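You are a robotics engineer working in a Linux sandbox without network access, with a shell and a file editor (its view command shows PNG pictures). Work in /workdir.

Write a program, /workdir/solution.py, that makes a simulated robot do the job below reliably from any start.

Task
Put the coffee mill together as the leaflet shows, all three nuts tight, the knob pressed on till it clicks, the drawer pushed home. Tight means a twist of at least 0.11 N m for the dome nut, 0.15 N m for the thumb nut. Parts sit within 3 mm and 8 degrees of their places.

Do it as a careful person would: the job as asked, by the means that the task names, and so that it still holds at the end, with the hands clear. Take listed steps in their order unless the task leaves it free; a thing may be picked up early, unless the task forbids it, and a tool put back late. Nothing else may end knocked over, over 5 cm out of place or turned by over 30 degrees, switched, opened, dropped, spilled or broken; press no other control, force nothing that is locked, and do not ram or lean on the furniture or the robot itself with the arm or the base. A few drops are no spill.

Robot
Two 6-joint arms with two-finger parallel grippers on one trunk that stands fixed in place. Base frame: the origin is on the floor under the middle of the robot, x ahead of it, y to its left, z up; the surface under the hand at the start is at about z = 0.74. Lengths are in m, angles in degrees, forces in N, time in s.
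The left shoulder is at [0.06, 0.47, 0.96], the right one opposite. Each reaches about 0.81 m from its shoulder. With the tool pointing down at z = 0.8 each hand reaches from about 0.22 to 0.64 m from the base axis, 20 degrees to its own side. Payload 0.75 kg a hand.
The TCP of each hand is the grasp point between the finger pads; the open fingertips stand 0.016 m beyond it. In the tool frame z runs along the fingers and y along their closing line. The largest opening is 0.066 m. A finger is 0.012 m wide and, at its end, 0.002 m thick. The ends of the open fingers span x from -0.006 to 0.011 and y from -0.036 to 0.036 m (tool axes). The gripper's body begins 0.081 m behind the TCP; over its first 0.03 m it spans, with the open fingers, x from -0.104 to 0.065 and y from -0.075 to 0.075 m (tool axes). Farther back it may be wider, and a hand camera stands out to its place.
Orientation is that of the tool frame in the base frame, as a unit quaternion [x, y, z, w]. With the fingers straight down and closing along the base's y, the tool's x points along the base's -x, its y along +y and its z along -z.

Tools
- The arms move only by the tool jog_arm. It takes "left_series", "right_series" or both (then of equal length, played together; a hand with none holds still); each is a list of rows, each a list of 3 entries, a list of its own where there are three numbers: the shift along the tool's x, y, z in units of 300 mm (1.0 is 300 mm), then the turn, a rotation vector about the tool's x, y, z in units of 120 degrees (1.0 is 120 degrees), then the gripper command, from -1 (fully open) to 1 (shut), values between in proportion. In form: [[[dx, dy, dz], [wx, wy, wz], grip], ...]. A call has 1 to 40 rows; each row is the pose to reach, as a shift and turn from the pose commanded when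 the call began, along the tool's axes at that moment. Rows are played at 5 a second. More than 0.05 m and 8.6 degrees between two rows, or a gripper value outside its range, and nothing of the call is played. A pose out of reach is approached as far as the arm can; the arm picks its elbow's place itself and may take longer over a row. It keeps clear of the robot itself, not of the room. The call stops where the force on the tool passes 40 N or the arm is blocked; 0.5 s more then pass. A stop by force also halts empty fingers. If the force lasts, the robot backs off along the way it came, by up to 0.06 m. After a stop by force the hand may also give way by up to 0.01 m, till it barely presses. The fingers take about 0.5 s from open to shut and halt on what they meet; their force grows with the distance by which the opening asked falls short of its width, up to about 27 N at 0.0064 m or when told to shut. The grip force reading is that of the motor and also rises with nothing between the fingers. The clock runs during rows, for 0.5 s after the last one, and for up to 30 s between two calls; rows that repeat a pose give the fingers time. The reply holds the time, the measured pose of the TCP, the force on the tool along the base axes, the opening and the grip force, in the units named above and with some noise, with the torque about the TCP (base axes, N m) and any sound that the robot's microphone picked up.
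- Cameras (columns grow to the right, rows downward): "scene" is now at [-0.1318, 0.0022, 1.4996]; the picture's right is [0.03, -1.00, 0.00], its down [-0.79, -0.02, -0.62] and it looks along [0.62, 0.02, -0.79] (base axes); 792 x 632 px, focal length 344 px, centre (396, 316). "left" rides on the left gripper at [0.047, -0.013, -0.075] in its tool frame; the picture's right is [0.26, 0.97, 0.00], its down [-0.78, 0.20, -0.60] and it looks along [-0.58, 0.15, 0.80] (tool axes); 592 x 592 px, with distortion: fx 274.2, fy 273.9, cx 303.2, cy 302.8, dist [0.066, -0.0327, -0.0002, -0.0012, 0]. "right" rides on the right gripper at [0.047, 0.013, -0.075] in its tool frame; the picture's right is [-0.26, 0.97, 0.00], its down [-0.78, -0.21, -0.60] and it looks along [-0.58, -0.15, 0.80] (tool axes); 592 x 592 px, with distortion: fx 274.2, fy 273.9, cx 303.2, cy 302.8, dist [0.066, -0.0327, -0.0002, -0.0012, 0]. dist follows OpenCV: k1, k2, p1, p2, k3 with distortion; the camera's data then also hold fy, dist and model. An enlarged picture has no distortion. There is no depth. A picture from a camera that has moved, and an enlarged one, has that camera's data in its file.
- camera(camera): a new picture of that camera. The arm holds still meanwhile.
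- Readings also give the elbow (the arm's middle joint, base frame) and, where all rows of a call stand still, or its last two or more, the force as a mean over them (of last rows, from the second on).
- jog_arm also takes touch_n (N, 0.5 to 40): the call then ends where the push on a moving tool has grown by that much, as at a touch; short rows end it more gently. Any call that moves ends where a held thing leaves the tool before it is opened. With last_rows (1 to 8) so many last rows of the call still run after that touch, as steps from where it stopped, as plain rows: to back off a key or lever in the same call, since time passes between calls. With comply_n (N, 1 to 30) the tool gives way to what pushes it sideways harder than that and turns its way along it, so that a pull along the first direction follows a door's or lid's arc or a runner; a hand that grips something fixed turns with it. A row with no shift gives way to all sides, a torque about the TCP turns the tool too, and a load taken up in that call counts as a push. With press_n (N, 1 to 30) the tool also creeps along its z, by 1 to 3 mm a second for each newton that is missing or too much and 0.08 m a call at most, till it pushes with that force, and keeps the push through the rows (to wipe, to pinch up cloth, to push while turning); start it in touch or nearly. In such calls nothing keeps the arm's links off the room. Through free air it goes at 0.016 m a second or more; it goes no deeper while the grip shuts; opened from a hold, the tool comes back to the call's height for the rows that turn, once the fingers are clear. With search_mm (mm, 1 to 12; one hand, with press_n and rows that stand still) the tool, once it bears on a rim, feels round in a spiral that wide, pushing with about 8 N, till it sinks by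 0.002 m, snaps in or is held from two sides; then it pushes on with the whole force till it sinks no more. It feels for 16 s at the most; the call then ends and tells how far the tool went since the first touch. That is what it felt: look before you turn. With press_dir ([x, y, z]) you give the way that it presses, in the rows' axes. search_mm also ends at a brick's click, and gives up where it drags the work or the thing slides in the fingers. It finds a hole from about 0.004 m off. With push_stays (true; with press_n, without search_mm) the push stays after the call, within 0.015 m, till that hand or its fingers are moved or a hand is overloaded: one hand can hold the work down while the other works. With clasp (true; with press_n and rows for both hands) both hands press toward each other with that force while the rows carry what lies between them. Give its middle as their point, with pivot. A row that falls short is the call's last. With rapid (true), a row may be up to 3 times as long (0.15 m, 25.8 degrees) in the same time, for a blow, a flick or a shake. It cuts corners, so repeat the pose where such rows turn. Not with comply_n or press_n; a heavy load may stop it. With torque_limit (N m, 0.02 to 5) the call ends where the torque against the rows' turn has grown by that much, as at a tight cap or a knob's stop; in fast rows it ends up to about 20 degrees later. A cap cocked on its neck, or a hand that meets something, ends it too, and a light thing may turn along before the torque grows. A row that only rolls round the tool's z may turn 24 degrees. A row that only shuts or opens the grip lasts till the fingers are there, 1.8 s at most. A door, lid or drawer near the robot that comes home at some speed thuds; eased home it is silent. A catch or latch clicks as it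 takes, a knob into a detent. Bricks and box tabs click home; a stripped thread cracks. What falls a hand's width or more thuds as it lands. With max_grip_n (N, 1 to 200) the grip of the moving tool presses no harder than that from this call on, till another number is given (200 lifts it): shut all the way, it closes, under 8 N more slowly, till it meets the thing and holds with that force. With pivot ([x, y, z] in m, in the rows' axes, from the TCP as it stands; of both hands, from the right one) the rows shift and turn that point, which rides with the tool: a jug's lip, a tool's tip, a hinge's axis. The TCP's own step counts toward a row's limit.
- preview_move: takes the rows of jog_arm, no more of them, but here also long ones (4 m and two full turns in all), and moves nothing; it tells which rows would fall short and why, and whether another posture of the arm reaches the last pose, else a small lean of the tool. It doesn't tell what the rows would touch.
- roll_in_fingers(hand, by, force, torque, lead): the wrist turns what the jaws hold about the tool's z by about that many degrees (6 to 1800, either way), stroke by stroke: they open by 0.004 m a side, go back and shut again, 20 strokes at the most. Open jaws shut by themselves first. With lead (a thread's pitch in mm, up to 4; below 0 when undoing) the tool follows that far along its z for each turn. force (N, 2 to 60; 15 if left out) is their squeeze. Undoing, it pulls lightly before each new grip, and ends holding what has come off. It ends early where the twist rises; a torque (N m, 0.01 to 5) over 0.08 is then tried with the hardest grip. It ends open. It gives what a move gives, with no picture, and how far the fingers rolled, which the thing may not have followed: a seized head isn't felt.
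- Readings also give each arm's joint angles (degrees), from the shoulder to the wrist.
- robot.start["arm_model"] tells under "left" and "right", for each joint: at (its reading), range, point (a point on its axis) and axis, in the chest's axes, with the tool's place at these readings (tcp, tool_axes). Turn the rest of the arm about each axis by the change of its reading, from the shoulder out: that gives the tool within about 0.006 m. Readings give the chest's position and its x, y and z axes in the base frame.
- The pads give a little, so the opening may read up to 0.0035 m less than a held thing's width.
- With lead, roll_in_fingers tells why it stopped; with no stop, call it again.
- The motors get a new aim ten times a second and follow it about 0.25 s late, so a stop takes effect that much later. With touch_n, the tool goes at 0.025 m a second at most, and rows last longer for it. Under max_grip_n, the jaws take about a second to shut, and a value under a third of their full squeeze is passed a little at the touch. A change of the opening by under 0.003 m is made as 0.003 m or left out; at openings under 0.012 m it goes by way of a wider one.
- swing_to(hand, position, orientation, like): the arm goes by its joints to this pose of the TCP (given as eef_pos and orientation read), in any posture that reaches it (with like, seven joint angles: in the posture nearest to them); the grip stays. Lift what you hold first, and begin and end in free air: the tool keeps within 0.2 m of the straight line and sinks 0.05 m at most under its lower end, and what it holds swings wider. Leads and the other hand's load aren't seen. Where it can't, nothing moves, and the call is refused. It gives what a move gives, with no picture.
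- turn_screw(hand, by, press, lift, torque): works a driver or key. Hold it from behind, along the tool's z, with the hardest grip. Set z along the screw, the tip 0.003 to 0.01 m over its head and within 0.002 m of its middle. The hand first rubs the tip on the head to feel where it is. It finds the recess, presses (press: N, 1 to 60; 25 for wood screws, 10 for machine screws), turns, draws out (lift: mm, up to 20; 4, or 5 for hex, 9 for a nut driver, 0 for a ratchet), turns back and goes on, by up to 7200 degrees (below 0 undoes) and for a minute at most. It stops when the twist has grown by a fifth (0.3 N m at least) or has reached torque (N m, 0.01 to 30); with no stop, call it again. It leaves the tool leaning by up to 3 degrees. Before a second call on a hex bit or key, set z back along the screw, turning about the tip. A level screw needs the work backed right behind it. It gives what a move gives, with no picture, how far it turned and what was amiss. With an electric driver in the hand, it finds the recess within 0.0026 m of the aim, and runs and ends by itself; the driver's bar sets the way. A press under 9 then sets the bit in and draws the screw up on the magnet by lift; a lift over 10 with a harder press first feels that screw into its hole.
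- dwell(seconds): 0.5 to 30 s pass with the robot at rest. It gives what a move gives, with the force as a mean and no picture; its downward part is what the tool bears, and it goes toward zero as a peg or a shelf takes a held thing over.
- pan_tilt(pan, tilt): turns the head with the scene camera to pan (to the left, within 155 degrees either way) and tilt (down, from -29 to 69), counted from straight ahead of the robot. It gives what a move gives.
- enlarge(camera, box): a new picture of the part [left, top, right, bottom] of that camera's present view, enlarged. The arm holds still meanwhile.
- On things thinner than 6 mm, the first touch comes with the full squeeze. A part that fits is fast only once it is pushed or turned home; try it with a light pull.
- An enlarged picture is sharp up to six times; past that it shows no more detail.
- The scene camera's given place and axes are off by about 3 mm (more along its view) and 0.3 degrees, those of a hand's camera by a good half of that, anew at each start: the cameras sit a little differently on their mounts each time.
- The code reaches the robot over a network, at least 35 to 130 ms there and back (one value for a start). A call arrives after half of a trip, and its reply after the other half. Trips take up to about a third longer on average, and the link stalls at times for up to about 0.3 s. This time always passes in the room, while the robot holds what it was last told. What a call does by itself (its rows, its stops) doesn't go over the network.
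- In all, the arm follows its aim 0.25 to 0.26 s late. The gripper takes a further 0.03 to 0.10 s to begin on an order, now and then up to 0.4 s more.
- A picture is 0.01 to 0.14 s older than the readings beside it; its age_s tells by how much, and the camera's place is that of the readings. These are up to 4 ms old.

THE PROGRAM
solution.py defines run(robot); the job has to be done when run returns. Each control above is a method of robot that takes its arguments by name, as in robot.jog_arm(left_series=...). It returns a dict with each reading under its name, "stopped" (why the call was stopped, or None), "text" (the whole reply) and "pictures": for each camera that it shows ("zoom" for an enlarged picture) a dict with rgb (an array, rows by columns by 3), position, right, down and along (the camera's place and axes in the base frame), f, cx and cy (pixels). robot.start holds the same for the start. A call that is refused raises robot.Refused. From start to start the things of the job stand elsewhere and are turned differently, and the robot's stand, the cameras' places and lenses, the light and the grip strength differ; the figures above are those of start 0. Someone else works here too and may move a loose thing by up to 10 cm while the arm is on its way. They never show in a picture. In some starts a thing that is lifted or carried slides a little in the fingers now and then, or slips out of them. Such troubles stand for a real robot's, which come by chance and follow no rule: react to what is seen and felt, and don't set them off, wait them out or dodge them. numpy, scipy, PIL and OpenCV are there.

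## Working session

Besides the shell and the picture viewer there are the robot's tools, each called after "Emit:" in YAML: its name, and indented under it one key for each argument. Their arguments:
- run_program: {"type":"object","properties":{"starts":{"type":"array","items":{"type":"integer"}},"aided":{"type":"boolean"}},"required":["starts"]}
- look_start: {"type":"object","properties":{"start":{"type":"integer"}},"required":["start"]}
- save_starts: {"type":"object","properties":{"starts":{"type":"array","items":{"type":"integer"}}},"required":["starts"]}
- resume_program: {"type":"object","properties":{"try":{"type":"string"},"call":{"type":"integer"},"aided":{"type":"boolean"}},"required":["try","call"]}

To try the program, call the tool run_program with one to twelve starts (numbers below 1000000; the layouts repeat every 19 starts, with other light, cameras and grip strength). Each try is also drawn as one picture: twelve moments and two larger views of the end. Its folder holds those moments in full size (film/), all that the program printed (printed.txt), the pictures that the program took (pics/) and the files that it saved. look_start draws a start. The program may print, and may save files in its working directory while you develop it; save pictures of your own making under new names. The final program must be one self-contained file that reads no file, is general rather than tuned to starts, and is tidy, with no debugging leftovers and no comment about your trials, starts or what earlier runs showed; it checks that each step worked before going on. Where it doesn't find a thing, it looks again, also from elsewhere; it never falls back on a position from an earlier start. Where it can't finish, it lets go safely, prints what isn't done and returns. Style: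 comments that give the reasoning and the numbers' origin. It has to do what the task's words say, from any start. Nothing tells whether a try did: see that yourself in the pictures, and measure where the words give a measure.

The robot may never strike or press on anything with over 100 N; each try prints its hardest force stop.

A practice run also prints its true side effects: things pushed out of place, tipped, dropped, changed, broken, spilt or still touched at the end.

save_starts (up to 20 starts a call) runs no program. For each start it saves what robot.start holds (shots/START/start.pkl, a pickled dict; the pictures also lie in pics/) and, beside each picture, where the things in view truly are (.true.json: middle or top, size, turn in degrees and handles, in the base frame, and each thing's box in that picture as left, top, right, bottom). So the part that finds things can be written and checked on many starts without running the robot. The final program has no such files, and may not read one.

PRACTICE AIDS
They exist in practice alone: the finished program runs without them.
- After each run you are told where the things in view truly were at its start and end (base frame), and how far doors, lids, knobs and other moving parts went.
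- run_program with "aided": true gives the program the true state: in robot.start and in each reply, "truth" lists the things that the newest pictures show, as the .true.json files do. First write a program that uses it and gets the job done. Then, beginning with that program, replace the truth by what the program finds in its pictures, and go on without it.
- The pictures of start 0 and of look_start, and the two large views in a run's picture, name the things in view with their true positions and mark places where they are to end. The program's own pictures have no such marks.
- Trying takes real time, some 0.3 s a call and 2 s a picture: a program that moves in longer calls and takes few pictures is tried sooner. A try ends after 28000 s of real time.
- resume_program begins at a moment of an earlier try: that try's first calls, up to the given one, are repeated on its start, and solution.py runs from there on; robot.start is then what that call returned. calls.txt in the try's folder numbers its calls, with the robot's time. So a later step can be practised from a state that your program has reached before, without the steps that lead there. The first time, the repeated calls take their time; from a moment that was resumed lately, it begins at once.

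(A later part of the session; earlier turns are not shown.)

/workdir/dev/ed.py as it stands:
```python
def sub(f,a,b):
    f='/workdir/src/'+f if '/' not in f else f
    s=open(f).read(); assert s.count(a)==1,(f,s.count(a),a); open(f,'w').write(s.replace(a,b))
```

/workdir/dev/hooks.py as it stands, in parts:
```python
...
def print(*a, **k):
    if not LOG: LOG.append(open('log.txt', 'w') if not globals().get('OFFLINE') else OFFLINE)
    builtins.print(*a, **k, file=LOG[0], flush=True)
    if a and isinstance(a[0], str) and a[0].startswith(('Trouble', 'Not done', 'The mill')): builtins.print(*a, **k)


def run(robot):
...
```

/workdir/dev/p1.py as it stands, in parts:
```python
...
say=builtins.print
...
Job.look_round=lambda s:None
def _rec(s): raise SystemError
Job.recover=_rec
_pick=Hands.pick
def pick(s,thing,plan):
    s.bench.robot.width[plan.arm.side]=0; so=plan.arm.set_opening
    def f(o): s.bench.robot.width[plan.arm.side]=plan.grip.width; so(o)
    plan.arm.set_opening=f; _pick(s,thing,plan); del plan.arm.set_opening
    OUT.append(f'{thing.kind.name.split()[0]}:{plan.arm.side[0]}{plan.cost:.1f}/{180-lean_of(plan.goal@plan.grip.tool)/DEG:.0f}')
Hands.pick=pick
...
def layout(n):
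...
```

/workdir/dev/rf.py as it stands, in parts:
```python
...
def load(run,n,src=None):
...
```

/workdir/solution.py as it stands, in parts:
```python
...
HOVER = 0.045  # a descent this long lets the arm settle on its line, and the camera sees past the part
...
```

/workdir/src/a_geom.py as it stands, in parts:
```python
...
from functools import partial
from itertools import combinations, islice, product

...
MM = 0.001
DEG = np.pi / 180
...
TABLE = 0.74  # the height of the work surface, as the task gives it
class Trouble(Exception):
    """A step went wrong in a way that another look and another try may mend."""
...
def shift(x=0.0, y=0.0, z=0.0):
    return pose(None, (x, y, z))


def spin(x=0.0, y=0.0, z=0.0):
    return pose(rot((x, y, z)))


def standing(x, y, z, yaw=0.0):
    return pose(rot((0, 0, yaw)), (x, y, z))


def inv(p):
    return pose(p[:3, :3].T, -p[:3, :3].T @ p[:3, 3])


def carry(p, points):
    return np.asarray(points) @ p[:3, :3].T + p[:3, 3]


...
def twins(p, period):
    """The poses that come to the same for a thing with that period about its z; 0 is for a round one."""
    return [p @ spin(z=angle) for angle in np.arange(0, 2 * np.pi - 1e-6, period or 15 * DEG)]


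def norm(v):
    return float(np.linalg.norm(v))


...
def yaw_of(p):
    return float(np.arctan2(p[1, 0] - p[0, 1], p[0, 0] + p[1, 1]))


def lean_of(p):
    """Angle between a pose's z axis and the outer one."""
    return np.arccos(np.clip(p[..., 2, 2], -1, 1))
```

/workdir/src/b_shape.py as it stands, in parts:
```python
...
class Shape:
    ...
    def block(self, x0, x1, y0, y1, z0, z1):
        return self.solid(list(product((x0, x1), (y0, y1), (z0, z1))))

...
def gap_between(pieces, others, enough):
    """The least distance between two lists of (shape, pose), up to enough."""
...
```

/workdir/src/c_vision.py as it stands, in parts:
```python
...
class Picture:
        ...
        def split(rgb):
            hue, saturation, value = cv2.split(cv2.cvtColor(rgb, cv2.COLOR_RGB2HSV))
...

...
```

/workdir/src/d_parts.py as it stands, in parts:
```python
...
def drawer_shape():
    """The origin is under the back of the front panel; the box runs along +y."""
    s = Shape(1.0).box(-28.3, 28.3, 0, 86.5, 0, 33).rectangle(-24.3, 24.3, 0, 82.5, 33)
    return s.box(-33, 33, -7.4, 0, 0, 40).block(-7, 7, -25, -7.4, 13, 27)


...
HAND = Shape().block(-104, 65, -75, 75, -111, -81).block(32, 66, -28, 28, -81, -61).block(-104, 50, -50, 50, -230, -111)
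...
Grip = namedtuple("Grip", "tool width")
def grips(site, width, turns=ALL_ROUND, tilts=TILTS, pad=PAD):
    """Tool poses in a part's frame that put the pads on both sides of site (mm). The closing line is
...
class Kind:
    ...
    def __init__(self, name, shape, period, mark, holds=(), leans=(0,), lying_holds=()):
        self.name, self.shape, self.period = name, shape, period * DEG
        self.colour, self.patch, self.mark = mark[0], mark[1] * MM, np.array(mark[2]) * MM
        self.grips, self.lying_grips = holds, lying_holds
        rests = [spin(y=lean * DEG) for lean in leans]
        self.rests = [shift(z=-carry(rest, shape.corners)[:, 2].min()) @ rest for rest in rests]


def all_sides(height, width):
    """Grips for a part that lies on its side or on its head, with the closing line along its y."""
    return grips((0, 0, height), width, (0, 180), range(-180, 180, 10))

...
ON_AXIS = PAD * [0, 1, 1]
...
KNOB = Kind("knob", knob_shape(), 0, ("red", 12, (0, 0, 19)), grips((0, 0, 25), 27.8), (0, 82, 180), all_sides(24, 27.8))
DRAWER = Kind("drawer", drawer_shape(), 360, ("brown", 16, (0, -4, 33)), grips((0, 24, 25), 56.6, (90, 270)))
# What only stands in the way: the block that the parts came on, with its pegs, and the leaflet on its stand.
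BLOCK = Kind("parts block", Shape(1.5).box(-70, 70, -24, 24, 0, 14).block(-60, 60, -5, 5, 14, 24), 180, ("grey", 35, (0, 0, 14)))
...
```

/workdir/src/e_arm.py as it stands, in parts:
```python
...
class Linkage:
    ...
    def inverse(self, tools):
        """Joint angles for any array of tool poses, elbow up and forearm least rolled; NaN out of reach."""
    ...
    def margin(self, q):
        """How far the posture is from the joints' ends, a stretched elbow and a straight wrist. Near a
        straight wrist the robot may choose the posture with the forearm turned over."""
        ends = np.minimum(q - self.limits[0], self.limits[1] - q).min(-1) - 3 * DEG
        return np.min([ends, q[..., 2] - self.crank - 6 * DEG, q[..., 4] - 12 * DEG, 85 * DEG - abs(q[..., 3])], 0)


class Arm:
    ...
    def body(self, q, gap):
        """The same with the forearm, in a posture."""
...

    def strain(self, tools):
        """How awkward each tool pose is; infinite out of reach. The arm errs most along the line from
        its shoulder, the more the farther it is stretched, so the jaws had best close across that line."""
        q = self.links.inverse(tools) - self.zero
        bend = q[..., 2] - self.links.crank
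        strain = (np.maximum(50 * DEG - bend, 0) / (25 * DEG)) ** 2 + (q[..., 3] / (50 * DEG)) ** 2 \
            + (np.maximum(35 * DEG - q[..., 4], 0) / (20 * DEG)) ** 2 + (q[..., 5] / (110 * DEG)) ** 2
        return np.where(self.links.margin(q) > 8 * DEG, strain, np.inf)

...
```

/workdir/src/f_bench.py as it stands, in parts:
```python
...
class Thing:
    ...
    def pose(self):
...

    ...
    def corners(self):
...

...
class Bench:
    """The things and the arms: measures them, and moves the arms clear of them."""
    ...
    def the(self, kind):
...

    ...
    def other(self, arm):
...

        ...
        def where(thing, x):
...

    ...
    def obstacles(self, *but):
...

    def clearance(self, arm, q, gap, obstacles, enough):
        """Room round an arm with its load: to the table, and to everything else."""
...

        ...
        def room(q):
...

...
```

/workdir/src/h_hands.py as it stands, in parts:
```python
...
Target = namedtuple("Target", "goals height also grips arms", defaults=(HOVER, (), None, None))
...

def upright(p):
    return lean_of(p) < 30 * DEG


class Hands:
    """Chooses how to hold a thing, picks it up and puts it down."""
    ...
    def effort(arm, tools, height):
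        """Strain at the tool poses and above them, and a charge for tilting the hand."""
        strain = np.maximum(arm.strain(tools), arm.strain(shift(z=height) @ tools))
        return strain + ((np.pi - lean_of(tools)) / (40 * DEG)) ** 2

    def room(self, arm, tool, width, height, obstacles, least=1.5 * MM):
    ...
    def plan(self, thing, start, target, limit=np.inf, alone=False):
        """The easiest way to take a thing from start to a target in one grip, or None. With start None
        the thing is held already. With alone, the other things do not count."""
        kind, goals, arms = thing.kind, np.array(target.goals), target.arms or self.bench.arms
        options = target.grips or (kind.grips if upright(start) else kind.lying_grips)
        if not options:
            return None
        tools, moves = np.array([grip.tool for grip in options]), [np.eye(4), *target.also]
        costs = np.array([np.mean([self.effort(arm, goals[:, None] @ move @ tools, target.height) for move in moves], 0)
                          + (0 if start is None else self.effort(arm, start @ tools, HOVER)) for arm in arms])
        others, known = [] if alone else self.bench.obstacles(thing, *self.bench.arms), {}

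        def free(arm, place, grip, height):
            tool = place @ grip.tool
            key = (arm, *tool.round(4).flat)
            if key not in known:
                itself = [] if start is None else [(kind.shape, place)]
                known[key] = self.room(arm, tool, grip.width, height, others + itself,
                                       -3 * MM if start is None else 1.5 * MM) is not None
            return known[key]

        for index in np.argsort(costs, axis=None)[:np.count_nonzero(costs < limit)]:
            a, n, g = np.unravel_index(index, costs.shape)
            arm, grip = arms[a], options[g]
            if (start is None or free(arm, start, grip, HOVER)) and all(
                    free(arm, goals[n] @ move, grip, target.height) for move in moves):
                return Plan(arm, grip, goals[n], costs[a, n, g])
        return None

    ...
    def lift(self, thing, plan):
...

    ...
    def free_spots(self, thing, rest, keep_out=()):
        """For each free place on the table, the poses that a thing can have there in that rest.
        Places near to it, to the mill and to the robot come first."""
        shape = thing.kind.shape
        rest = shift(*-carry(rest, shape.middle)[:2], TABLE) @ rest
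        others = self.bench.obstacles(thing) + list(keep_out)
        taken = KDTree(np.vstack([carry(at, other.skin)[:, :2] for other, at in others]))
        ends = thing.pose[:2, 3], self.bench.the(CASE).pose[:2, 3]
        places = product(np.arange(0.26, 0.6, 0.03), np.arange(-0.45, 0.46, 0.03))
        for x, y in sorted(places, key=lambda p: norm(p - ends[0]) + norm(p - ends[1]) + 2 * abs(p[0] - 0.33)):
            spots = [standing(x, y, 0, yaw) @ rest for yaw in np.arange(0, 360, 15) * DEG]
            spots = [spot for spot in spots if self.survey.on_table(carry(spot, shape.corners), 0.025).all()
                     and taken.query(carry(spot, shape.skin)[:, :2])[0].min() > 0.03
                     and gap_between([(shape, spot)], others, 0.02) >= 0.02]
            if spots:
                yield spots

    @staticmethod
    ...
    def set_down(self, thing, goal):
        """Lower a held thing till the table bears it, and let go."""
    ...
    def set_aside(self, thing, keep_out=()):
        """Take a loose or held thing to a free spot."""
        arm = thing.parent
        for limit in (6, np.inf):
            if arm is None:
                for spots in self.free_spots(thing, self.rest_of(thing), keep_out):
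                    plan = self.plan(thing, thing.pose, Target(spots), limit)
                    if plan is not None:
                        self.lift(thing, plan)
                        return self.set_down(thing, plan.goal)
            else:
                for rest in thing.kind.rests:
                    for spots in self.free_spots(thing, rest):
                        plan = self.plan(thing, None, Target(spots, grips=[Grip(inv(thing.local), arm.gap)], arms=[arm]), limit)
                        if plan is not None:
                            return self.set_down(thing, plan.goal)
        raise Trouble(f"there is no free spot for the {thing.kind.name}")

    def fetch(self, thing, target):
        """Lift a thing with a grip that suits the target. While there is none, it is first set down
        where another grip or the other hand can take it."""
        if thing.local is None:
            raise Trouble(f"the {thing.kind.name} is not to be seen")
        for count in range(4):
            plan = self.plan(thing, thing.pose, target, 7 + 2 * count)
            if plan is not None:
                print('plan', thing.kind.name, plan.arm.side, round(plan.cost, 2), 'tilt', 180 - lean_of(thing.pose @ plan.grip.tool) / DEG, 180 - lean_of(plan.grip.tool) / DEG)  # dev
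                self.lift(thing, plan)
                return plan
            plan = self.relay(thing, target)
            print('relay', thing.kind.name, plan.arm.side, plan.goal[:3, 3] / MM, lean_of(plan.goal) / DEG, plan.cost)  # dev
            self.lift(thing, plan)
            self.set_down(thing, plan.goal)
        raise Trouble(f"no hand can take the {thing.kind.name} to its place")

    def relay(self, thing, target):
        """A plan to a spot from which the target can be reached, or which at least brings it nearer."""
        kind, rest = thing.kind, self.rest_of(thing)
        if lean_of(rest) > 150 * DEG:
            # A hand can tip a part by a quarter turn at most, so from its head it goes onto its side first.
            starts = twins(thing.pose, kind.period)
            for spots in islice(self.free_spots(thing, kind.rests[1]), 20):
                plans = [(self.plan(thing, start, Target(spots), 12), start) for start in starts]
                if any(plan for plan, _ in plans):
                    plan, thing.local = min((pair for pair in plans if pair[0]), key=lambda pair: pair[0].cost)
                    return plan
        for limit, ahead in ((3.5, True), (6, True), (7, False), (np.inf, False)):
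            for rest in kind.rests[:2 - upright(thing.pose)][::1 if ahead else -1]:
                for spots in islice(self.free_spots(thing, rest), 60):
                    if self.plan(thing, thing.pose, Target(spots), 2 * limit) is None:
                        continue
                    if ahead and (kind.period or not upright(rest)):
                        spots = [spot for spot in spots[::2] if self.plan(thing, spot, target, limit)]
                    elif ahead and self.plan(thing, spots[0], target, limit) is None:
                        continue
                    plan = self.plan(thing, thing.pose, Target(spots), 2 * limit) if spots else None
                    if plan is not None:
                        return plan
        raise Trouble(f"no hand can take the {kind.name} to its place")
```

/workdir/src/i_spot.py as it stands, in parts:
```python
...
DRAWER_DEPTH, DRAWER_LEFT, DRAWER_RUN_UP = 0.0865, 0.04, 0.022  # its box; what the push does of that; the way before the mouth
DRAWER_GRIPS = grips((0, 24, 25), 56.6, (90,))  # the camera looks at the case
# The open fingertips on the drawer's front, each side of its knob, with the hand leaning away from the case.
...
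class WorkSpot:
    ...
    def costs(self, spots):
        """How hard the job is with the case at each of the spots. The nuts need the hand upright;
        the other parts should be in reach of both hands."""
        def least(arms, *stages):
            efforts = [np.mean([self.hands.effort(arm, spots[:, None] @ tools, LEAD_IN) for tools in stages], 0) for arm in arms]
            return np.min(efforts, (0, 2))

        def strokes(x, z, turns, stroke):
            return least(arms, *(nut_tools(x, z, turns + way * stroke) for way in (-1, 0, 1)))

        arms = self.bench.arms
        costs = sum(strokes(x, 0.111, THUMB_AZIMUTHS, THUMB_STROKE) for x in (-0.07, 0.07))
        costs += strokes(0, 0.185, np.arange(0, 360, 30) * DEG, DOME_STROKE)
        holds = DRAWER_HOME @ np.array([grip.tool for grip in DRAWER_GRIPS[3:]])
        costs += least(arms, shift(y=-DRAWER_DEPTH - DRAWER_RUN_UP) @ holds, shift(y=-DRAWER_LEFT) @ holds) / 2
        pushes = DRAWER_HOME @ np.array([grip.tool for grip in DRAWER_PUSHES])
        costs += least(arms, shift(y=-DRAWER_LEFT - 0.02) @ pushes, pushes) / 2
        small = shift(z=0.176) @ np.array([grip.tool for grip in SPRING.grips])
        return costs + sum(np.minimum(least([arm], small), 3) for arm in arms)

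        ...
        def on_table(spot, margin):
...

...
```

```bash
cd /workdir; cat > /tmp/h.py <<'EOF'
import sys; N=[int(a) for a in sys.argv[1:]]; sys.argv=['x']
src=open('/workdir/dev/p1.py').read().split("if __name__")[0]; exec(src)
def relay(s,thing,target):
    say('RELAY',thing.kind.name,thing.pose[:3,3]/MM,round(lean_of(thing.pose)/DEG),'goal',target.goals[0][:3,3]/MM)
    say([(t.kind.name,round(gap_between([thing.piece],[t.piece],.1)*1e3)) for t in s.bench.placed if t is not thing and gap_between([thing.piece],[t.piece],.1)<.1])
    opts=target.grips or thing.kind.grips; tools=np.array([g.tool for g in opts])
    for arm in s.bench.arms:
        e0=s.effort(arm,thing.pose@tools,HOVER); e1=s.effort(arm,np.array(target.goals)[:,None]@tools,target.height)
        ob=s.bench.obstacles(thing)
        f0=[i for i in np.argsort(e0) if e0[i]<20 and s.room(arm,thing.pose@tools[i],opts[i].width,HOVER,ob+[thing.piece])]
        say(arm.side,'pick',round(e0.min(),1),'free',len(f0),e0[f0[:1]],'place',round(e1.min(),1),[round(180-lean_of(t)/DEG) for t in tools[f0[:8]]])
        if not f0 and e0.min()<20:
            i=e0.argmin(); say('  tilt',180-lean_of(tools[i])/DEG,[np.round(np.array(s.bench.clearance(arm,arm.links.inverse(thing.pose@tools[i]),opts[i].width+.008,o,.01))*1e3,1) for o in (ob,[thing.piece])])
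    raise Trouble('x')
Hands.relay=relay
for n in N:
    OUT=[]; job=layout(n)
    try: job.run()
    except SystemError: pass
EOF
python /tmp/h.py 1 6 15 16 17; python - <<'EOF'
import json,glob
for n in range(19):
    for f in glob.glob(f'/workdir/shots/{n}/pics/*.true.json'):
        for t in json.load(open(f))['things']:
            if t['name']=='grounds drawer' and 'scene' not in f: print(n,f[-22:],t['box'],t['yaw'], {k:v for k,v in t.items() if k in ('size','handles')} if n<2 else '')
EOF
```

```text
RELAY crank [575.5  -4.3 740. ] 0 goal [360. -30. 892.]
[('case', 71), ('drawer', 28)]
left pick inf free 0 [] place 0.5 []
right pick inf free 0 [] place 0.2 []
Trouble: x.
RELAY thumb nut [ 557. -160.  740.] 0 goal [487.6  78.1 824. ]
[('crank', 75), ('dome nut', 39)]
left pick inf free 0 [] place 0.1 []
right pick 0.1 free 56 [0.1] place 1.2 [10, 10, 10, 10, 10, 20, 20, 10]
Trouble: x.
RELAY thumb nut [609.  16. 740.] 0 goal [299.4  -5.  824. ]
[]
left pick inf free 0 [] place 0.0 []
right pick inf free 0 [] place 0.0 []
Trouble: x.
RELAY thumb nut [637. -24. 740.] 0 goal [420.6 -65.  824. ]
[]
left pick inf free 0 [] place 0.6 []
right pick inf free 0 [] place 0.0 []
Trouble: x.
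RELAY thumb nut [497. -57. 740.] 0 goal [420.6  95.  824. ]
[('case', 91)]
left pick 1.5 free 0 [] place 0.0 []
  tilt 40.0 [array([ 11., -15.]), array([11. ,  4.1])]
right pick 0.2 free 31 [0.2] place 0.9 [10, 10, 20, 10, 20, 10, 20, 20]
Trouble: x.
0 cs/000_right.true.json [584, 53, 636, 126] -8.0 {'size': [0.066, 0.112, 0.04]}
0 ics/000_left.true.json [352, 144, 471, 242] -8.0 {'size': [0.066, 0.112, 0.04]}
1 cs/000_right.true.json [384, 254, 414, 295] 72.0 {'size': [0.066, 0.112, 0.04]}
1 ics/000_left.true.json [169, 248, 226, 321] 72.0 {'size': [0.066, 0.112, 0.04]}
2 cs/000_right.true.json [636, 216, 641, 226] -117.0 
2 ics/000_left.true.json [323, 269, 388, 335] -117.0 Traceback (most recent call last):
  File "<stdin>", line 5, in <module>
KeyError: 'box'
```

```bash
cd /workdir; cat > /tmp/g.py <<'EOF'
import sys; sys.argv=['x']
src=open('/workdir/dev/p1.py').read().split("if __name__")[0]; exec(src)
OUT=[]; job=layout(16); b=job.bench; arm=b.arms[1]; L=arm.links
say(L.upper,L.fore,L.hand,L.crank/DEG,L.limits/DEG)
p=np.array([.637,-.024,.74]); w=p-L.shoulder; az=np.arctan2(w[1],w[0])
for tilt in (35,40,44,48,52,56,60,65,70):
  for flip in (0,1):
    g=grips((0,0,16),20.9,(az/DEG+180*flip,),(tilt*(1-2*flip),),ON_AXIS)[0]; t=shift(*p)@g.tool
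    q=L.inverse(t); q2=L.inverse(shift(z=.045)@t)
    say(tilt,flip,(q/DEG).round(),round(L.margin(q)/DEG,1),(q2/DEG).round(),round(L.margin(q2)/DEG,1), b.clearance(arm,q,.04,[],.1) if np.isfinite(q).all() else '')
# all parts: best margin
for n in range(19):
    job=layout(n); r=[]
    for th in job.bench.placed:
        if th.kind.grips:
            opts=th.kind.grips if upright(th.pose) else th.kind.lying_grips; tools=th.pose@np.array([g.tool for g in opts])
            e=min(job.hands.effort(a,tools,HOVER).min() for a in job.bench.arms)
            if e>3: r.append((th.kind.name,(th.pose[:2,3]/MM).round().tolist(),round(yaw_of(th.pose)/DEG),round(float(e),1)))
    say(n,r)
EOF
python /tmp/g.py
```

```text
0.3058516797403605 0.29996044739265204 0.19970943893566995 11.23257156864834 [[-175. -104.    2. -175. -105. -175.]
 [ 175.   70.  178.  175.  126.  175.]]
35 0 [38. nan nan nan nan nan] nan [38. nan nan nan nan nan] nan 
35 1 [38. nan nan nan nan nan] nan [38. nan nan nan nan nan] nan 
40 0 [38. 72. 33.  0. 35. -0.] -5.3 [38. 67. 34.  0. 39. -0.] -0.2 (np.float64(0.0050991140778532396), 0.1)
40 1 [ 38.  72.  33.   0.  35. 180.] -8.0 [ 38.  67.  34.   0.  39. 180.] -8.0 (np.float64(0.008313052126285969), 0.1)
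44 0 [38. 69. 41.  0. 26. -0.] -2.1 [38. 64. 43.  0. 29. -0.] 3.2 (np.float64(0.0047620589232577615), 0.1)
44 1 [ 38.  69.  41.   0.  26. 180.] -8.0 [ 38.  64.  43.   0.  29. 180.] -8.0 (np.float64(0.008235350775552597), 0.1)
48 0 [38. 67. 47.  0. 18.  0.] -0.2 [38. 62. 49.  0. 21.  0.] 5.2 (np.float64(0.0044797538879545185), 0.1)
48 1 [ 38.  67.  47.   0.  18. 180.] -8.0 [ 38.  62.  49.   0.  21. 180.] -8.0 (np.float64(0.0002729539353660826), 0.1)
52 0 [38. 66. 52. -0. 10.  0.] -2.1 [38. 61. 54.  0. 13.  0.] 1.4 (np.float64(0.004253574333697885), 0.1)
52 1 [ 38.  66.  52.   0.  10. 180.] -8.0 [ 38.  61.  54.   0.  13. 180.] -8.0 (np.float64(-0.009312262645138514), 0.1)
56 0 [38. 66. 56. -0.  3.  0.] -9.2 [38. 60. 58.  0.  6. -0.] -5.9 (np.float64(0.0015454092612613435), 0.1)
56 1 [ 38.  66.  56.   0.   3. 180.] -9.2 [ 38.  60.  58.   0.   6. 180.] -8.0 (np.float64(-0.01877416042641533), 0.1)
60 0 [38. 66. 58.  0. -4.  0.] -16.0 [38. 60. 61.  0. -1. -0.] -12.8 (np.float64(-0.005157676649772958), 0.1)
60 1 [ 38.  66.  58.   0.  -4. 180.] -16.0 [  38.   60.   61.   -0.   -1. -180.] -12.8 (np.float64(-0.028066641993581776), 0.1)
65 0 [ 38.  66.  61.   0. -12.  -0.] -24.0 [38. 60. 64.  0. -9. -0.] -21.1 (np.float64(-0.013387799099088604), 0.1)
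65 1 [ 38.  66.  61.   0. -12. 180.] -24.0 [ 38.  60.  64.   0.  -9. 180.] -21.1 (np.float64(-0.03937512977166735), 0.1)
70 0 [ 38.  68.  62.   0. -20.  -0.] -31.6 [ 38.  61.  66.   0. -17.  -0.] -28.9 (np.float64(-0.021394262652421725), 0.1)
70 1 [ 38.  68.  62.   0. -20. 180.] -31.6 [ 38.  61.  66.   0. -17. 180.] -28.9 (np.float64(-0.05026217937577315), 0.1)
0 []
1 [('drawer', [587.0, -91.0], 72, inf), ('crank', [575.0, -4.0], 112, inf)]
2 []
3 []
4 []
5 []
6 []
7 []
8 []
9 []
10 []
11 []
12 []
13 []
14 []
15 [('thumb nut', [609.0, 16.0], 86, inf)]
16 [('thumb nut', [637.0, -24.0], -32, inf)]
17 [('drawer', [688.0, 292.0], -40, inf)]
18 []
```

```bash
cd /workdir; python - <<'EOF'
import json,glob,cv2,numpy as np,os
c=[]
for f in glob.glob('/workdir/runs/*/pics/*.true.json')+glob.glob('/workdir/shots/*/pics/*.true.json'):
    for t in json.load(open(f))['things']:
        if t['name']=='grounds drawer' and 'box' in t:
            b=t['box']
            if min(b)>=0 and max(b)<592: c.append(((b[2]-b[0])*(b[3]-b[1]),f,b))
c.sort(reverse=True); ims=[]; seen=set()
for a,f,b in c:
    k=f.split('/')[3]
    if k in seen: continue
    seen.add(k); p=f.replace('.true.json','.png')
    if not os.path.exists(p): continue
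    im=cv2.imread(p); cx,cy=(b[0]+b[2])//2,(b[1]+b[3])//2; r=max(b[2]-b[0],b[3]-b[1])//2+5
    ims.append(cv2.resize(im[max(cy-r,0):cy+r,max(cx-r,0):cx+r],(330,330),interpolation=cv2.INTER_CUBIC))
    if len(ims)==6: break
print(len(c)); cv2.imwrite('/tmp/dr.png',np.vstack([np.hstack(ims[:3]),np.hstack(ims[3:6])]))
EOF
```

```text
37
```

View /tmp/dr.png

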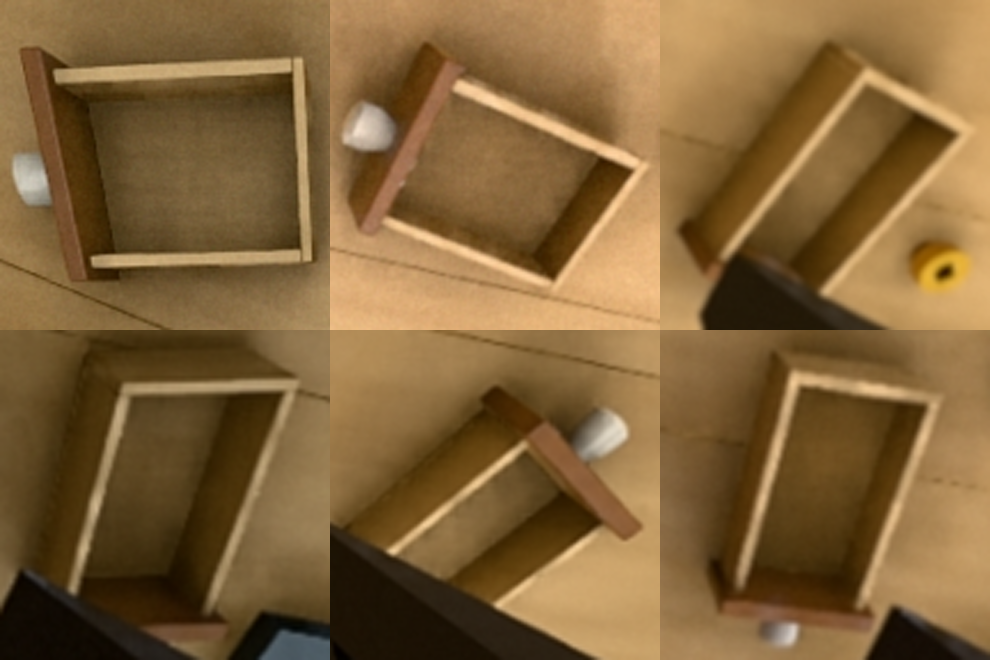

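```bash
cd /workdir; python - <<'EOF'
import sys; sys.path.insert(0,'/workdir/dev')
from ed import sub
sub('d_parts.py','.block(-7, 7, -25, -7.4, 13, 27)','.block(-9, 9, -25, -7.4, 11, 29)')
sub('d_parts.py','''("brown", 16, (0, -4, 33)), grips((0, 24, 25), 56.6, (90, 270)))''','''("brown", 16, (0, -4, 33)),
              grips((0, 24, 25), 56.6, (90, 270)) + grips((0, -3.7, 35), 7.4, (0, 180)))''')
sub('e_arm.py','.min(-1) - 3 * DEG','.min(-1) - DEG')
sub('e_arm.py','''        bend = q[..., 2] - self.links.crank
''','''        bend, margin = q[..., 2] - self.links.crank, self.links.margin(q)
''')
sub('e_arm.py','''        return np.where(self.links.margin(q) > 8 * DEG, strain, np.inf)''','''        return np.where(margin > DEG, strain + (np.maximum(10 * DEG - margin, 0) / (4 * DEG)) ** 2, np.inf)''')
sub('i_spot.py','''DRAWER_GRIPS = grips((0, 24, 25), 56.6, (90,))  # the camera looks at the case''','''DRAWER_GRIPS = grips((0, 24, 27), 56.6, (90,), (28, 34, 40))  # leaning back so as to clear the hopper; the camera faces the case''')
sub('i_spot.py','for grip in DRAWER_GRIPS[3:]])','for grip in DRAWER_GRIPS])')
sub('i_spot.py','shift(y=-DRAWER_LEFT) @ holds) / 2','shift(y=-DRAWER_LEFT) @ holds)')
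EOF
(timeout 570 python dev/p1.py 0 1 2 3 4 5 6 7 8 9 > /tmp/o1 2>&1 &  timeout 570 python dev/p1.py 10 11 12 13 14 15 16 17 18 > /tmp/o2 2>&1; wait); cat /tmp/o1 /tmp/o2 | grep -v "The mill"
```

```text
Trouble: no hand can take the drawer to its place.
0 [360.  30.] 30 +thumb nut thumb:l0.1/10 case:l1.6/0 cone:l0.0/0 ring:l0.4/0 hopper:r0.8/20 thumb:l0.0/0 thumb:l0.0/0 bush:l0.1/10 spring:l0.2/0 collar:r1.2/10 crank:r2.6/20 dome:r0.7/10 [l az270 dir310 tilt80 up1] knob:r6.0/60 drawer:l1.2/10 drawer:l1.2/10 drawer:l1.2/10 drawer:l1.2/10 t 792 calls 827 cpu 32
Trouble: no hand can take the drawer to its place.
1 [360. -30.] 150 case:l0.2/10 cone:l0.3/10 ring:l0.6/20 hopper:r0.3/0 thumb:r1.5/30 thumb:l0.0/0 bush:l1.0/10 spring:l1.3/10 collar:r0.2/10 crank:l9.1/48 crank:l1.6/10 dome:r0.1/10 [r az270 dir50 tilt80 up1] knob:r6.3/70 drawer:r5.9/30 drawer:r1.5/0 drawer:r1.4/10 drawer:r1.2/10 t 806 calls 833 cpu 29
Trouble: no hand can take the crank to its place.
2 [360. -30.] 150 hopper:r0.4/0 crank:r0.7/0 collar:l0.1/0 case:l0.4/10 cone:l0.8/10 ring:l1.5/10 hopper:r0.3/10 thumb:r1.5/30 thumb:l0.0/0 bush:l1.1/10 spring:l0.8/10 collar:l1.0/10 t 514 calls 550 cpu 18
Trouble: no hand can take the drawer to its place.
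3 [360. -30.] 45 knob:l0.1/2 case:l1.6/0 cone:l0.3/10 ring:r0.7/20 hopper:r0.5/0 thumb:r0.0/0 thumb:l0.2/10 bush:l1.0/10 spring:l0.9/10 collar:r0.5/0 crank:r0.5/0 dome:r0.2/0 [r az0 dir50 tilt80 up1] knob:l6.3/70 drawer:l0.7/0 drawer:l0.0/0 drawer:l0.0/0 drawer:l0.0/0 t 757 calls 801 cpu 22
4 [300. -60.] 135 +cone burr hopper:r0.1/0 cone:r0.0/0 case:r0.6/0 cone:r0.0/0 ring:l0.8/20 hopper:r0.0/0 thumb:l0.0/0 thumb:r3.0/15 thumb:l0.0/0 bush:l1.0/10 spring:l2.2/15 collar:r0.1/0 crank:l1.5/20 dome:r0.0/0 [r az270 dir45 tilt80 up1] knob:r3.1/40 drawer:l0.2/0 drawer:l3.4/28 t 845 calls 886 cpu 10
5 [320.  60.] 45 knob:l0.5/8 ring:l3.2/30 thumb:r0.0/0 thumb:l0.0/0 case:l0.7/0 cone:l8.2/70 cone:l0.0/0 ring:r1.2/20 hopper:r2.1/20 thumb:r0.0/0 thumb:l0.0/0 bush:l0.0/0 spring:l0.4/0 collar:r1.2/10 crank:r2.0/10 dome:r1.8/10 [l az150 dir310 tilt70 up1] knob:l6.6/80 drawer:l0.1/0 drawer:l9.5/30 drawer:r4.0/28 t 995 calls 986 cpu 26
Trouble: no free way for the right arm.
6 [400. 120.] 0 drawer:l0.3/0 case:l0.3/0 cone:l0.0/0 ring:l0.5/10 hopper:r3.3/40 thumb:l0.1/0 thumb:r0.1/10 thumb:l1.1/20 bush:l0.1/0 spring:l0.0/0 collar:l0.2/10 crank:r5.5/40 dome:r4.0/40 [l az60 dir295 tilt70 up1] knob:r2.7/50 drawer:l2.0/10 drawer:r2.9/28 t 768 calls 785 cpu 6
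7 [320.  60.] 45 ring:l0.0/0 thumb:l0.1/0 case:l0.7/0 cone:l0.0/0 ring:l0.0/0 hopper:r1.4/20 thumb:l0.0/0 thumb:l0.1/0 bush:l0.0/0 spring:l0.0/0 collar:r1.2/10 crank:r1.7/10 dome:r0.8/20 [l az150 dir310 tilt70 up1] knob:r4.7/50 drawer:l8.4/30 drawer:r4.0/28 t 880 calls 870 cpu 12
Trouble: no hand can take the drawer to its place.
8 [360.  30.] 30 +spring crank:r0.1/0 case:l0.8/0 cone:l0.0/0 ring:l0.3/0 hopper:r0.9/20 thumb:r0.0/0 thumb:l0.1/0 bush:l0.1/10 spring:l0.5/10 collar:r1.7/10 crank:r2.9/10 dome:r2.1/10 [l az270 dir310 tilt80 up1] knob:r3.3/40 drawer:l0.7/0 drawer:l0.9/0 drawer:l0.9/0 drawer:l0.9/0 t 795 calls 833 cpu 27
9 [380. -60.] 150 dome:r0.0/0 case:l0.9/10 cone:l0.6/20 ring:l1.4/20 hopper:r0.2/0 thumb:r0.0/0 thumb:l0.3/0 bush:l1.3/20 spring:r1.2/20 collar:r0.1/0 crank:r0.1/0 dome:r0.2/0 [r az150 dir60 tilt70 up1] knob:r2.3/18 knob:r3.5/40 drawer:l4.1/28 t 778 calls 804 cpu 7
10 [360. -30.] 150 case:l0.8/10 cone:l0.4/10 ring:l1.0/20 hopper:r0.8/10 thumb:r0.0/0 thumb:l0.0/0 bush:l1.5/10 spring:l1.9/10 collar:r0.5/0 crank:r0.5/0 dome:r0.2/0 [r az270 dir50 tilt80 up1] knob:r4.6/40 drawer:l3.4/28 t 701 calls 732 cpu 5
Trouble: no free way for the right arm.
11 [400. 120.] 0 thumb:r0.6/20 case:l1.7/15 cone:l0.0/0 ring:l0.0/0 hopper:r5.0/40 thumb:l0.7/20 thumb:l1.1/20 bush:l0.0/0 spring:l0.0/0 collar:r4.1/40 crank:r0.3/0 crank:l1.8/30 dome:l0.1/10 [l az60 dir295 tilt70 up1] knob:r3.5/50 drawer:l0.6/10 drawer:r2.9/28 t 769 calls 767 cpu 6
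12 [360. -60.] 150 knob:l1.4/2 case:l0.9/20 cone:l0.6/20 ring:l0.8/20 hopper:r0.3/10 thumb:r0.5/10 thumb:l0.1/0 bush:l1.6/20 spring:l0.8/20 collar:r0.0/0 crank:r0.1/0 dome:r0.0/0 [r az0 dir50 tilt70 up1] knob:l6.1/70 drawer:l4.1/28 t 741 calls 770 cpu 5
Trouble: no hand can take the drawer to its place.
13 [360.  30.] 30 drawer:l0.0/0 case:l1.7/10 cone:l0.0/0 ring:l0.1/10 hopper:r1.3/20 thumb:r0.0/0 thumb:l0.0/0 bush:l0.2/10 spring:l0.2/0 collar:r1.2/30 crank:r2.1/10 dome:r0.8/10 [l az270 dir310 tilt80 up1] knob:r6.3/70 drawer:l1.1/10 drawer:l1.2/10 drawer:l1.2/10 drawer:l1.2/10 t 766 calls 807 cpu 31
Trouble: no free way for the right arm.
14 [400. 120.] 15 crank:l2.9/20 case:l0.5/0 cone:l0.0/0 ring:l0.3/0 hopper:l1.6/20 thumb:r0.9/20 thumb:l0.1/0 bush:l0.3/0 spring:l0.8/10 collar:r4.0/40 crank:l0.8/0 dome:l0.2/10 [l az30 dir295 tilt70 up1] knob:r3.6/50 drawer:l1.5/15 drawer:r3.1/28 t 743 calls 733 cpu 7
Trouble: no free way for the right arm.
15 [360.  60.] 30 case:r1.0/20 cone:l0.6/20 ring:l0.1/0 hopper:r1.4/20 thumb:l6.8/40 thumb:l0.2/0 bush:l0.0/0 spring:l0.1/0 collar:r2.3/20 crank:r2.0/20 dome:r1.9/20 [l az30 dir305 tilt70 up1] t 618 calls 622 cpu 4
Trouble: no free way for the right arm.
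16 [360. -30.] 150 case:r2.0/10 cone:l0.3/10 ring:l0.8/20 hopper:r0.2/10 thumb:r9.9/48 thumb:r0.3/0 thumb:l0.0/0 bush:l1.2/10 spring:l0.8/10 collar:r0.2/10 crank:r0.6/0 dome:r0.2/0 [r az270 dir50 tilt80 up1] t 635 calls 650 cpu 10
Trouble: no hand can take the drawer to its place.
17 [360.  60.] 30 knob:r0.3/2 crank:l0.1/0 case:l1.0/0 cone:l0.0/0 ring:l0.2/0 hopper:r2.1/20 thumb:l0.3/0 thumb:r0.4/10 thumb:l3.0/30 bush:l0.0/0 spring:l0.0/0 collar:r2.4/20 crank:l0.2/0 dome:r1.6/20 [l az30 dir305 tilt70 up1] knob:r1.7/18 knob:r3.1/50 t 778 calls 799 cpu 15
Trouble: no hand can take the knob to its place.
18 [360.  30.] 135 knob:l0.8/12 thumb:l0.1/0 thumb:r0.0/0 case:l0.1/10 cone:l0.0/0 ring:l0.2/10 hopper:r1.0/20 thumb:r0.2/10 thumb:l0.0/0 bush:l0.5/0 spring:l0.2/0 collar:r0.9/10 crank:l0.8/0 dome:r0.7/10 [l az180 dir310 tilt80 up1] t 676 calls 712 cpu 43
```

```bash
cd /workdir; python - <<'EOF'
import sys; sys.path.insert(0,'/workdir/dev')
from ed import sub
s=open('src/h_hands.py').read()
a=s.index("    def fetch(self"); 
s=s[:a]+'''    def fetch(self, thing, target):
        """Lift a thing with a grip that suits the target. While there is none, it is first set down
        where another grip or the other hand can take it."""
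        if thing.local is None:
            raise Trouble(f"the {thing.kind.name} is not to be seen")
        for _ in range(4):
            plan = self.plan(thing, thing.pose, target)
            # Setting down and picking up again is reckoned as an effort of 2.
            step = self.relay(thing, target, plan.cost - 2 if plan else np.inf) if plan is None or plan.cost > 4.5 else None
            if step is None and plan is None:
                break
            if step is None:
                print('plan', thing.kind.name, plan.arm.side, round(plan.cost, 2), 'tilt', round(180 - lean_of(thing.pose @ plan.grip.tool) / DEG), round(180 - lean_of(plan.grip.tool) / DEG))  # dev
                self.lift(thing, plan)
                return plan
            print('relay', thing.kind.name, step.arm.side, step.goal[:3, 3] / MM, round(lean_of(step.goal) / DEG), round(step.cost, 1))  # dev
            self.lift(thing, step)
            self.set_down(thing, step.goal)
        raise Trouble(f"no hand can take the {thing.kind.name} to its place")

    def estimator(self, thing, target):
        """A function that tells for many poses at once the least effort between each and the target.
        Whether the hand has room is checked at the target only."""
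        plans = [self.plan(thing, None, target._replace(grips=[grip], arms=[arm]), 10)
                 for arm, grip in product(self.bench.arms, target.grips)]
        return lambda poses: np.min([np.full(len(poses), np.inf)] + [
            plan.cost + self.effort(plan.arm, poses @ plan.grip.tool, HOVER) for plan in plans if plan], 0)

    def relay(self, thing, target, limit):
        """A plan to the spot by way of which the target is reached with the least effort, if that is under
        limit. Where there is no such spot, the thing is taken to where it is easy to handle."""
        kind, choices = thing.kind, []
        if lean_of(thing.pose) > 150 * DEG:
            # A thing on its head is tipped onto its side, about the line that suits a hand best.
            thing.local = min(twins(thing.pose, kind.period), key=lambda p: min(
                self.effort(arm, p @ spin(y=40 * DEG), HOVER) for arm in self.bench.arms))
        there = self.estimator(thing, Target([thing.pose], grips=kind.grips_at(thing.pose)))
        for rest in kind.rests[:2 - upright(thing.pose)]:
            spots = np.array(sum(self.free_spots(thing, rest), []))
            onward = self.estimator(thing, target._replace(grips=target.grips or kind.grips_at(rest)))(spots)
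            handy = np.min([self.effort(arm, pose(spin(y=np.pi), [0, 0, 0.03]) + spots * [0, 0, 0, 1] * [[1], [1], [1], [0]], HOVER)
                            for arm in self.bench.arms], 0)
            choices += zip(there(spots), onward, handy, spots)
        best = None
        for first, second, _, spot in sorted(choices, key=lambda choice: choice[0] + choice[1])[:600:3]:
            if first + second >= limit:
                break
            plan = self.plan(thing, thing.pose, Target([spot]), limit - second)
            onward = plan and self.plan(thing, spot, target, limit - plan.cost)
            if onward:
                best, limit = plan, plan.cost + onward.cost - 0.5
        if limit == np.inf:
            spots = [choice[3] for choice in sorted(choices, key=lambda choice: choice[0] + 3 * choice[2])[:300]]
            return self.plan(thing, thing.pose, Target(spots))
        return best
'''
s=s.replace('''            handy = np.min([self.effort(arm, pose(spin(y=np.pi), [0, 0, 0.03]) + spots * [0, 0, 0, 1] * [[1], [1], [1], [0]], HOVER)
                            for arm in self.bench.arms], 0)
''','''            handy = np.linalg.norm(np.abs(spots[:, :2, 3]) - (0.35, 0.25), axis=1)
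''').replace("choice[0] + 3 * choice[2])[:300]]","choice[0] + 30 * choice[2])[:100]]")
s=s.replace('''        options = target.grips or (kind.grips if upright(start) else kind.lying_grips)
        if not options:
            return None
''','''        options = target.grips or kind.grips_at(start)
''')
s=s.replace('''others + itself,
                                       -3 * MM if start is None else 1.5 * MM) is not None''','''others + itself) is not None''')
s=s.replace('''        strain = np.maximum(arm.strain(tools), arm.strain(shift(z=height) @ tools))
        return strain + ((np.pi - lean_of(tools)) / (40 * DEG)) ** 2''','''        strain = np.maximum(arm.strain(tools), arm.strain(shift(z=height) @ tools))
        lowest = (tools[..., 2, :3] @ HAND.corners.T).min(-1) + tools[..., 2, 3]
        return np.where(lowest > TABLE, strain + ((np.pi - lean_of(tools)) / (40 * DEG)) ** 2, np.inf)''')
s=s.replace('''def upright(p):
    return lean_of(p) < 30 * DEG


''','')
s=s.replace('''            spots = [standing(x, y, 0, yaw) @ rest for yaw in np.arange(0, 360, 15) * DEG]
            spots = [spot for spot in spots if self.survey.on_table(carry(spot, shape.corners), 0.025).all()
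                     and taken.query(carry(spot, shape.skin)[:, :2])[0].min() > 0.03
                     and gap_between([(shape, spot)], others, 0.02) >= 0.02]
            if spots:
                yield spots
''','''            free = self.survey.on_table(outlines + (x, y), 0.025).all(1)
            free &= np.isinf(taken.query(outlines + (x, y), distance_upper_bound=0.03)[0]).all(1)
            spots = list(shift(x, y) @ turned[free])
            if spots and gap_between([(shape, spots[0])], others, 0.02) >= 0.02:
                yield spots
''')
s=s.replace('''        others = self.bench.obstacles(thing) + list(keep_out)
''','''        turned = np.array(twins(np.eye(4), 0)) @ rest
        outlines = np.array([carry(spot, shape.skin[::3])[:, :2] for spot in turned])
        others = self.bench.obstacles(thing) + list(keep_out)
''')
s=s.replace('''                        plan = self.plan(thing, None, Target(spots, grips=[Grip(inv(thing.local), arm.gap)], arms=[arm]), limit)
''','''                        # If it has slid, the fingertips may touch the table a little before it does.
                        spots = shift(z=4 * MM) @ np.array(spots)
                        plan = self.plan(thing, None, Target(spots, grips=[Grip(inv(thing.local), arm.gap)], arms=[arm]), limit)
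''')
open('src/h_hands.py','w').write(s)
sub('a_geom.py','''    return np.arccos(np.clip(p[..., 2, 2], -1, 1))
''','''    return np.arccos(np.clip(p[..., 2, 2], -1, 1))


def upright(p):
    return lean_of(p) < 30 * DEG
''')
sub('d_parts.py','''for rest in rests]

''','''for rest in rests]

    def grips_at(self, p):
        return self.grips if upright(p) else self.lying_grips or self.grips

''')
sub('i_spot.py','''        costs += least(arms, shift(y=-DRAWER_DEPTH - DRAWER_RUN_UP) @ holds, shift(y=-DRAWER_LEFT) @ holds)
''','''        # The opening had best face the hand that reaches the drawer: the finished mill hinders a handover.
        drawer = self.bench.the(DRAWER).local
        tools = (np.eye(4) if drawer is None else drawer) @ np.array([grip.tool for grip in DRAWER.grips])
        costs += np.min([least([arm], shift(y=-DRAWER_DEPTH - DRAWER_RUN_UP) @ holds, shift(y=-DRAWER_LEFT) @ holds)
                         + min(self.hands.effort(arm, tools, HOVER).min() / 3, 4) for arm in arms], 0)
''')
s=open('dev/p1.py').read()
s=s.replace("def _rec(s): raise SystemError","def _rec(s): raise SystemError\n_tr=Bench.travel\ndef tr(s,arm,tool,alone=True):\n    try: _tr(s,arm,tool,alone)\n    except Trouble:\n        o=s.other(arm); ob=s.obstacles(arm)+o.body(o.posture,o.gap)\n        say('   TRAVEL',[f.name for f in traceback.extract_stack()][-5:],(arm.posture/DEG).round(),(arm.links.inverse(tool)/DEG).round(),[[round(min(s.clearance(arm,q+arm.SHOULDER*r*DEG,max(arm.gap,arm.opening),ob,.05))*1e3) for r in (0,4,8,16,26)] for q in np.linspace(arm.posture,arm.links.inverse(tool),5)]); raise\nBench.travel=tr")
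open('dev/p1.py','w').write(s)
EOF
sed -i 's/from itertools import combinations, islice, product/from itertools import combinations, product/' src/a_geom.py
cat > dev/dry.sh <<'EOF'
cd /workdir
(timeout 570 python dev/p1.py 0 2 4 6 8 10 12 14 16 18 > /tmp/o1 2>&1 &  timeout 570 python dev/p1.py 1 3 5 7 9 11 13 15 17 > /tmp/o2 2>&1; wait); cat /tmp/o1 /tmp/o2 | grep -v "The mill" | sed -E 's/ [a-z]+:[lr](0|1)\.[0-9]\/[0-9]+/./g'
EOF
bash dev/dry.sh
```

```text
Trouble: no hand can push the drawer.
0 [360. -30.] 150 +thumb nut... ring:l2.0/10.. thumb:r5.4/30...... [r az270 dir50 tilt80 up1]. knob:r2.6/40 drawer:l4.2/28 t 796 calls 811 cpu 81
Trouble: no hand can take the crank to its place.
2 [360. -30.] 150............ t 514 calls 550 cpu 6
Trouble: no hand can push the drawer.
4 [300. -60.] 135 +cone burr.......... spring:l2.2/15... [r az270 dir45 tilt80 up1] knob:r3.1/40. drawer:l2.4/28 t 813 calls 854 cpu 18
   TRAVEL ['run', 'attempt', 'push_drawer', 'insert_drawer', 'tr'] [ 28.  39.  83. -12.  31.  22.] [  22.   23.  117.   45.   38. -103.] [[33, 41, 50, 50, 50], [22, 33, 44, 50, 50], [13, 17, 21, 48, 50], [13, 8, 6, 34, 50], [18, 13, 9, 29, 50]]
Trouble: no free way for the left arm.
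6 [400.  90.] 180.......... crank:r4.3/30 dome:r3.0/30 [l az240 dir295 tilt70 up1] knob:r2.1/40. drawer:l3.0/28 t 767 calls 761 cpu 5
Trouble: no hand can push the drawer.
8 [360. -30.] 150 +spring. case:r2.7/10.......... [r az270 dir50 tilt80 up1] knob:r3.8/40 drawer:l4.9/28 t 708 calls 729 cpu 6
Trouble: no hand can push the drawer.
10 [360. -30.] 150........... [r az270 dir50 tilt80 up1] knob:r4.6/40 drawer:l3.4/28 t 671 calls 701 cpu 10
Trouble: no hand can push the drawer.
12 [360. -60.] 150............ [r az0 dir50 tilt70 up1] knob:l5.6/70 drawer:l4.1/28 t 708 calls 736 cpu 10
Trouble: no hand can push the drawer.
14 [360.  30.] 135. crank:l2.8/20........... [l az180 dir310 tilt80 up1] knob:r2.4/40 drawer:l4.4/28 t 748 calls 761 cpu 7
   TRAVEL ['fetch', 'lift', 'pick', 'pick', 'tr'] [56. 38. 50.  0. 91. 36.] [ -0.   4. 141.   2.  36.  68.] [[32, 50, 50, 50, 50], [50, 50, 50, 50, 50], [50, 50, 50, 50, 50], [50, 50, 50, 50, 50], [7, 7, 7, 7, 7]]
Trouble: no free way for the right arm.
16 [360. -30.] 150 case:r2.0/10... thumb:r9.5/48...... [r az270 dir50 tilt80 up1] t 596 calls 616 cpu 18
   TRAVEL ['fetch', 'lift', 'pick', 'pick', 'tr'] [ 7. -3. 96.  0. 87.  7.] [ 38.  29. 113.  69.  41.  58.] [[50, 50, 50, 50, 50], [50, 50, 50, 50, 50], [50, 50, 50, 50, 50], [45, 50, 50, 50, 50], [11, 8, 30, 50, 50]]
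Trouble: no free way for the right arm.
18 [360.  30.] 135.............. [l az180 dir310 tilt80 up1] t 692 calls 716 cpu 12
Trouble: no hand can push the drawer.
1 [360.  30.] 30..... thumb:r3.2/30 thumb:l4.3/20... crank:l9.1/48. [l az270 dir310 tilt80 up1]. knob:r2.1/40 drawer:r5.8/30 drawer:r3.8/28 t 833 calls 817 cpu 48
Trouble: no hand can push the drawer.
3 [360.  30.] 135...... thumb:l2.1/15... collar:r2.2/10.. [l az180 dir310 tilt80 up1] knob:r4.8/40 drawer:l4.4/28 t 801 calls 787 cpu 16
Trouble: no hand can push the drawer.
5 [300.  30.] 135. ring:l3.2/30.... cone:l5.9/70......... [l az150 dir315 tilt80 up1]. knob:l3.8/60. drawer:l3.7/28 t 909 calls 935 cpu 33
Trouble: no hand can push the drawer.
7 [300.  60.] 135............. [l az180 dir315 tilt80 up1] knob:r4.5/50. drawer:l2.8/28 t 800 calls 824 cpu 13
Trouble: no hand can push the drawer.
9 [380. -60.] 150............ [r az150 dir60 tilt70 up1] knob:r2.0/18 knob:r3.0/40 drawer:l4.1/28 t 740 calls 772 cpu 11
   TRAVEL ['run', 'attempt', 'push_drawer', 'insert_drawer', 'tr'] [28. 41. 79.  1. 32. -3.] [  22.   23.  117.   45.   38. -103.] [[31, 41, 50, 50, 50], [17, 25, 32, 50, 50], [8, 10, 18, 50, 50], [8, 0, 10, 39, 50], [18, 13, 9, 29, 50]]
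Trouble: no free way for the left arm.
11 [400.  90.] -180.... hopper:r3.9/30.... collar:r3.3/30... [l az240 dir295 tilt70 up1] knob:r3.1/40. drawer:l2.8/28 t 751 calls 769 cpu 6
Trouble: no hand can push the drawer.
13 [360.  30.] 135.......... crank:r2.1/10. [l az180 dir310 tilt80 up1]. knob:r2.2/40. drawer:l3.6/28 t 764 calls 799 cpu 12
   TRAVEL ['fetch', 'lift', 'pick', 'pick', 'tr'] [ 7. -3. 96.  0. 88.  7.] [ -3.  26. 119.  43.  62.  36.] [[50, 50, 50, 50, 50], [50, 50, 50, 50, 50], [48, 48, 47, 46, 45], [19, 19, 19, 19, 19], [2, 2, 2, 2, 3]]
Trouble: no free way for the right arm.
15 [360.  30.] 135.... thumb:l9.5/40...... [l az180 dir310 tilt80 up1] t 634 calls 624 cpu 17
Trouble: no hand can take the knob to its place.
17 [360.  30.] 135............. [l az180 dir310 tilt80 up1] t 680 calls 692 cpu 10
```

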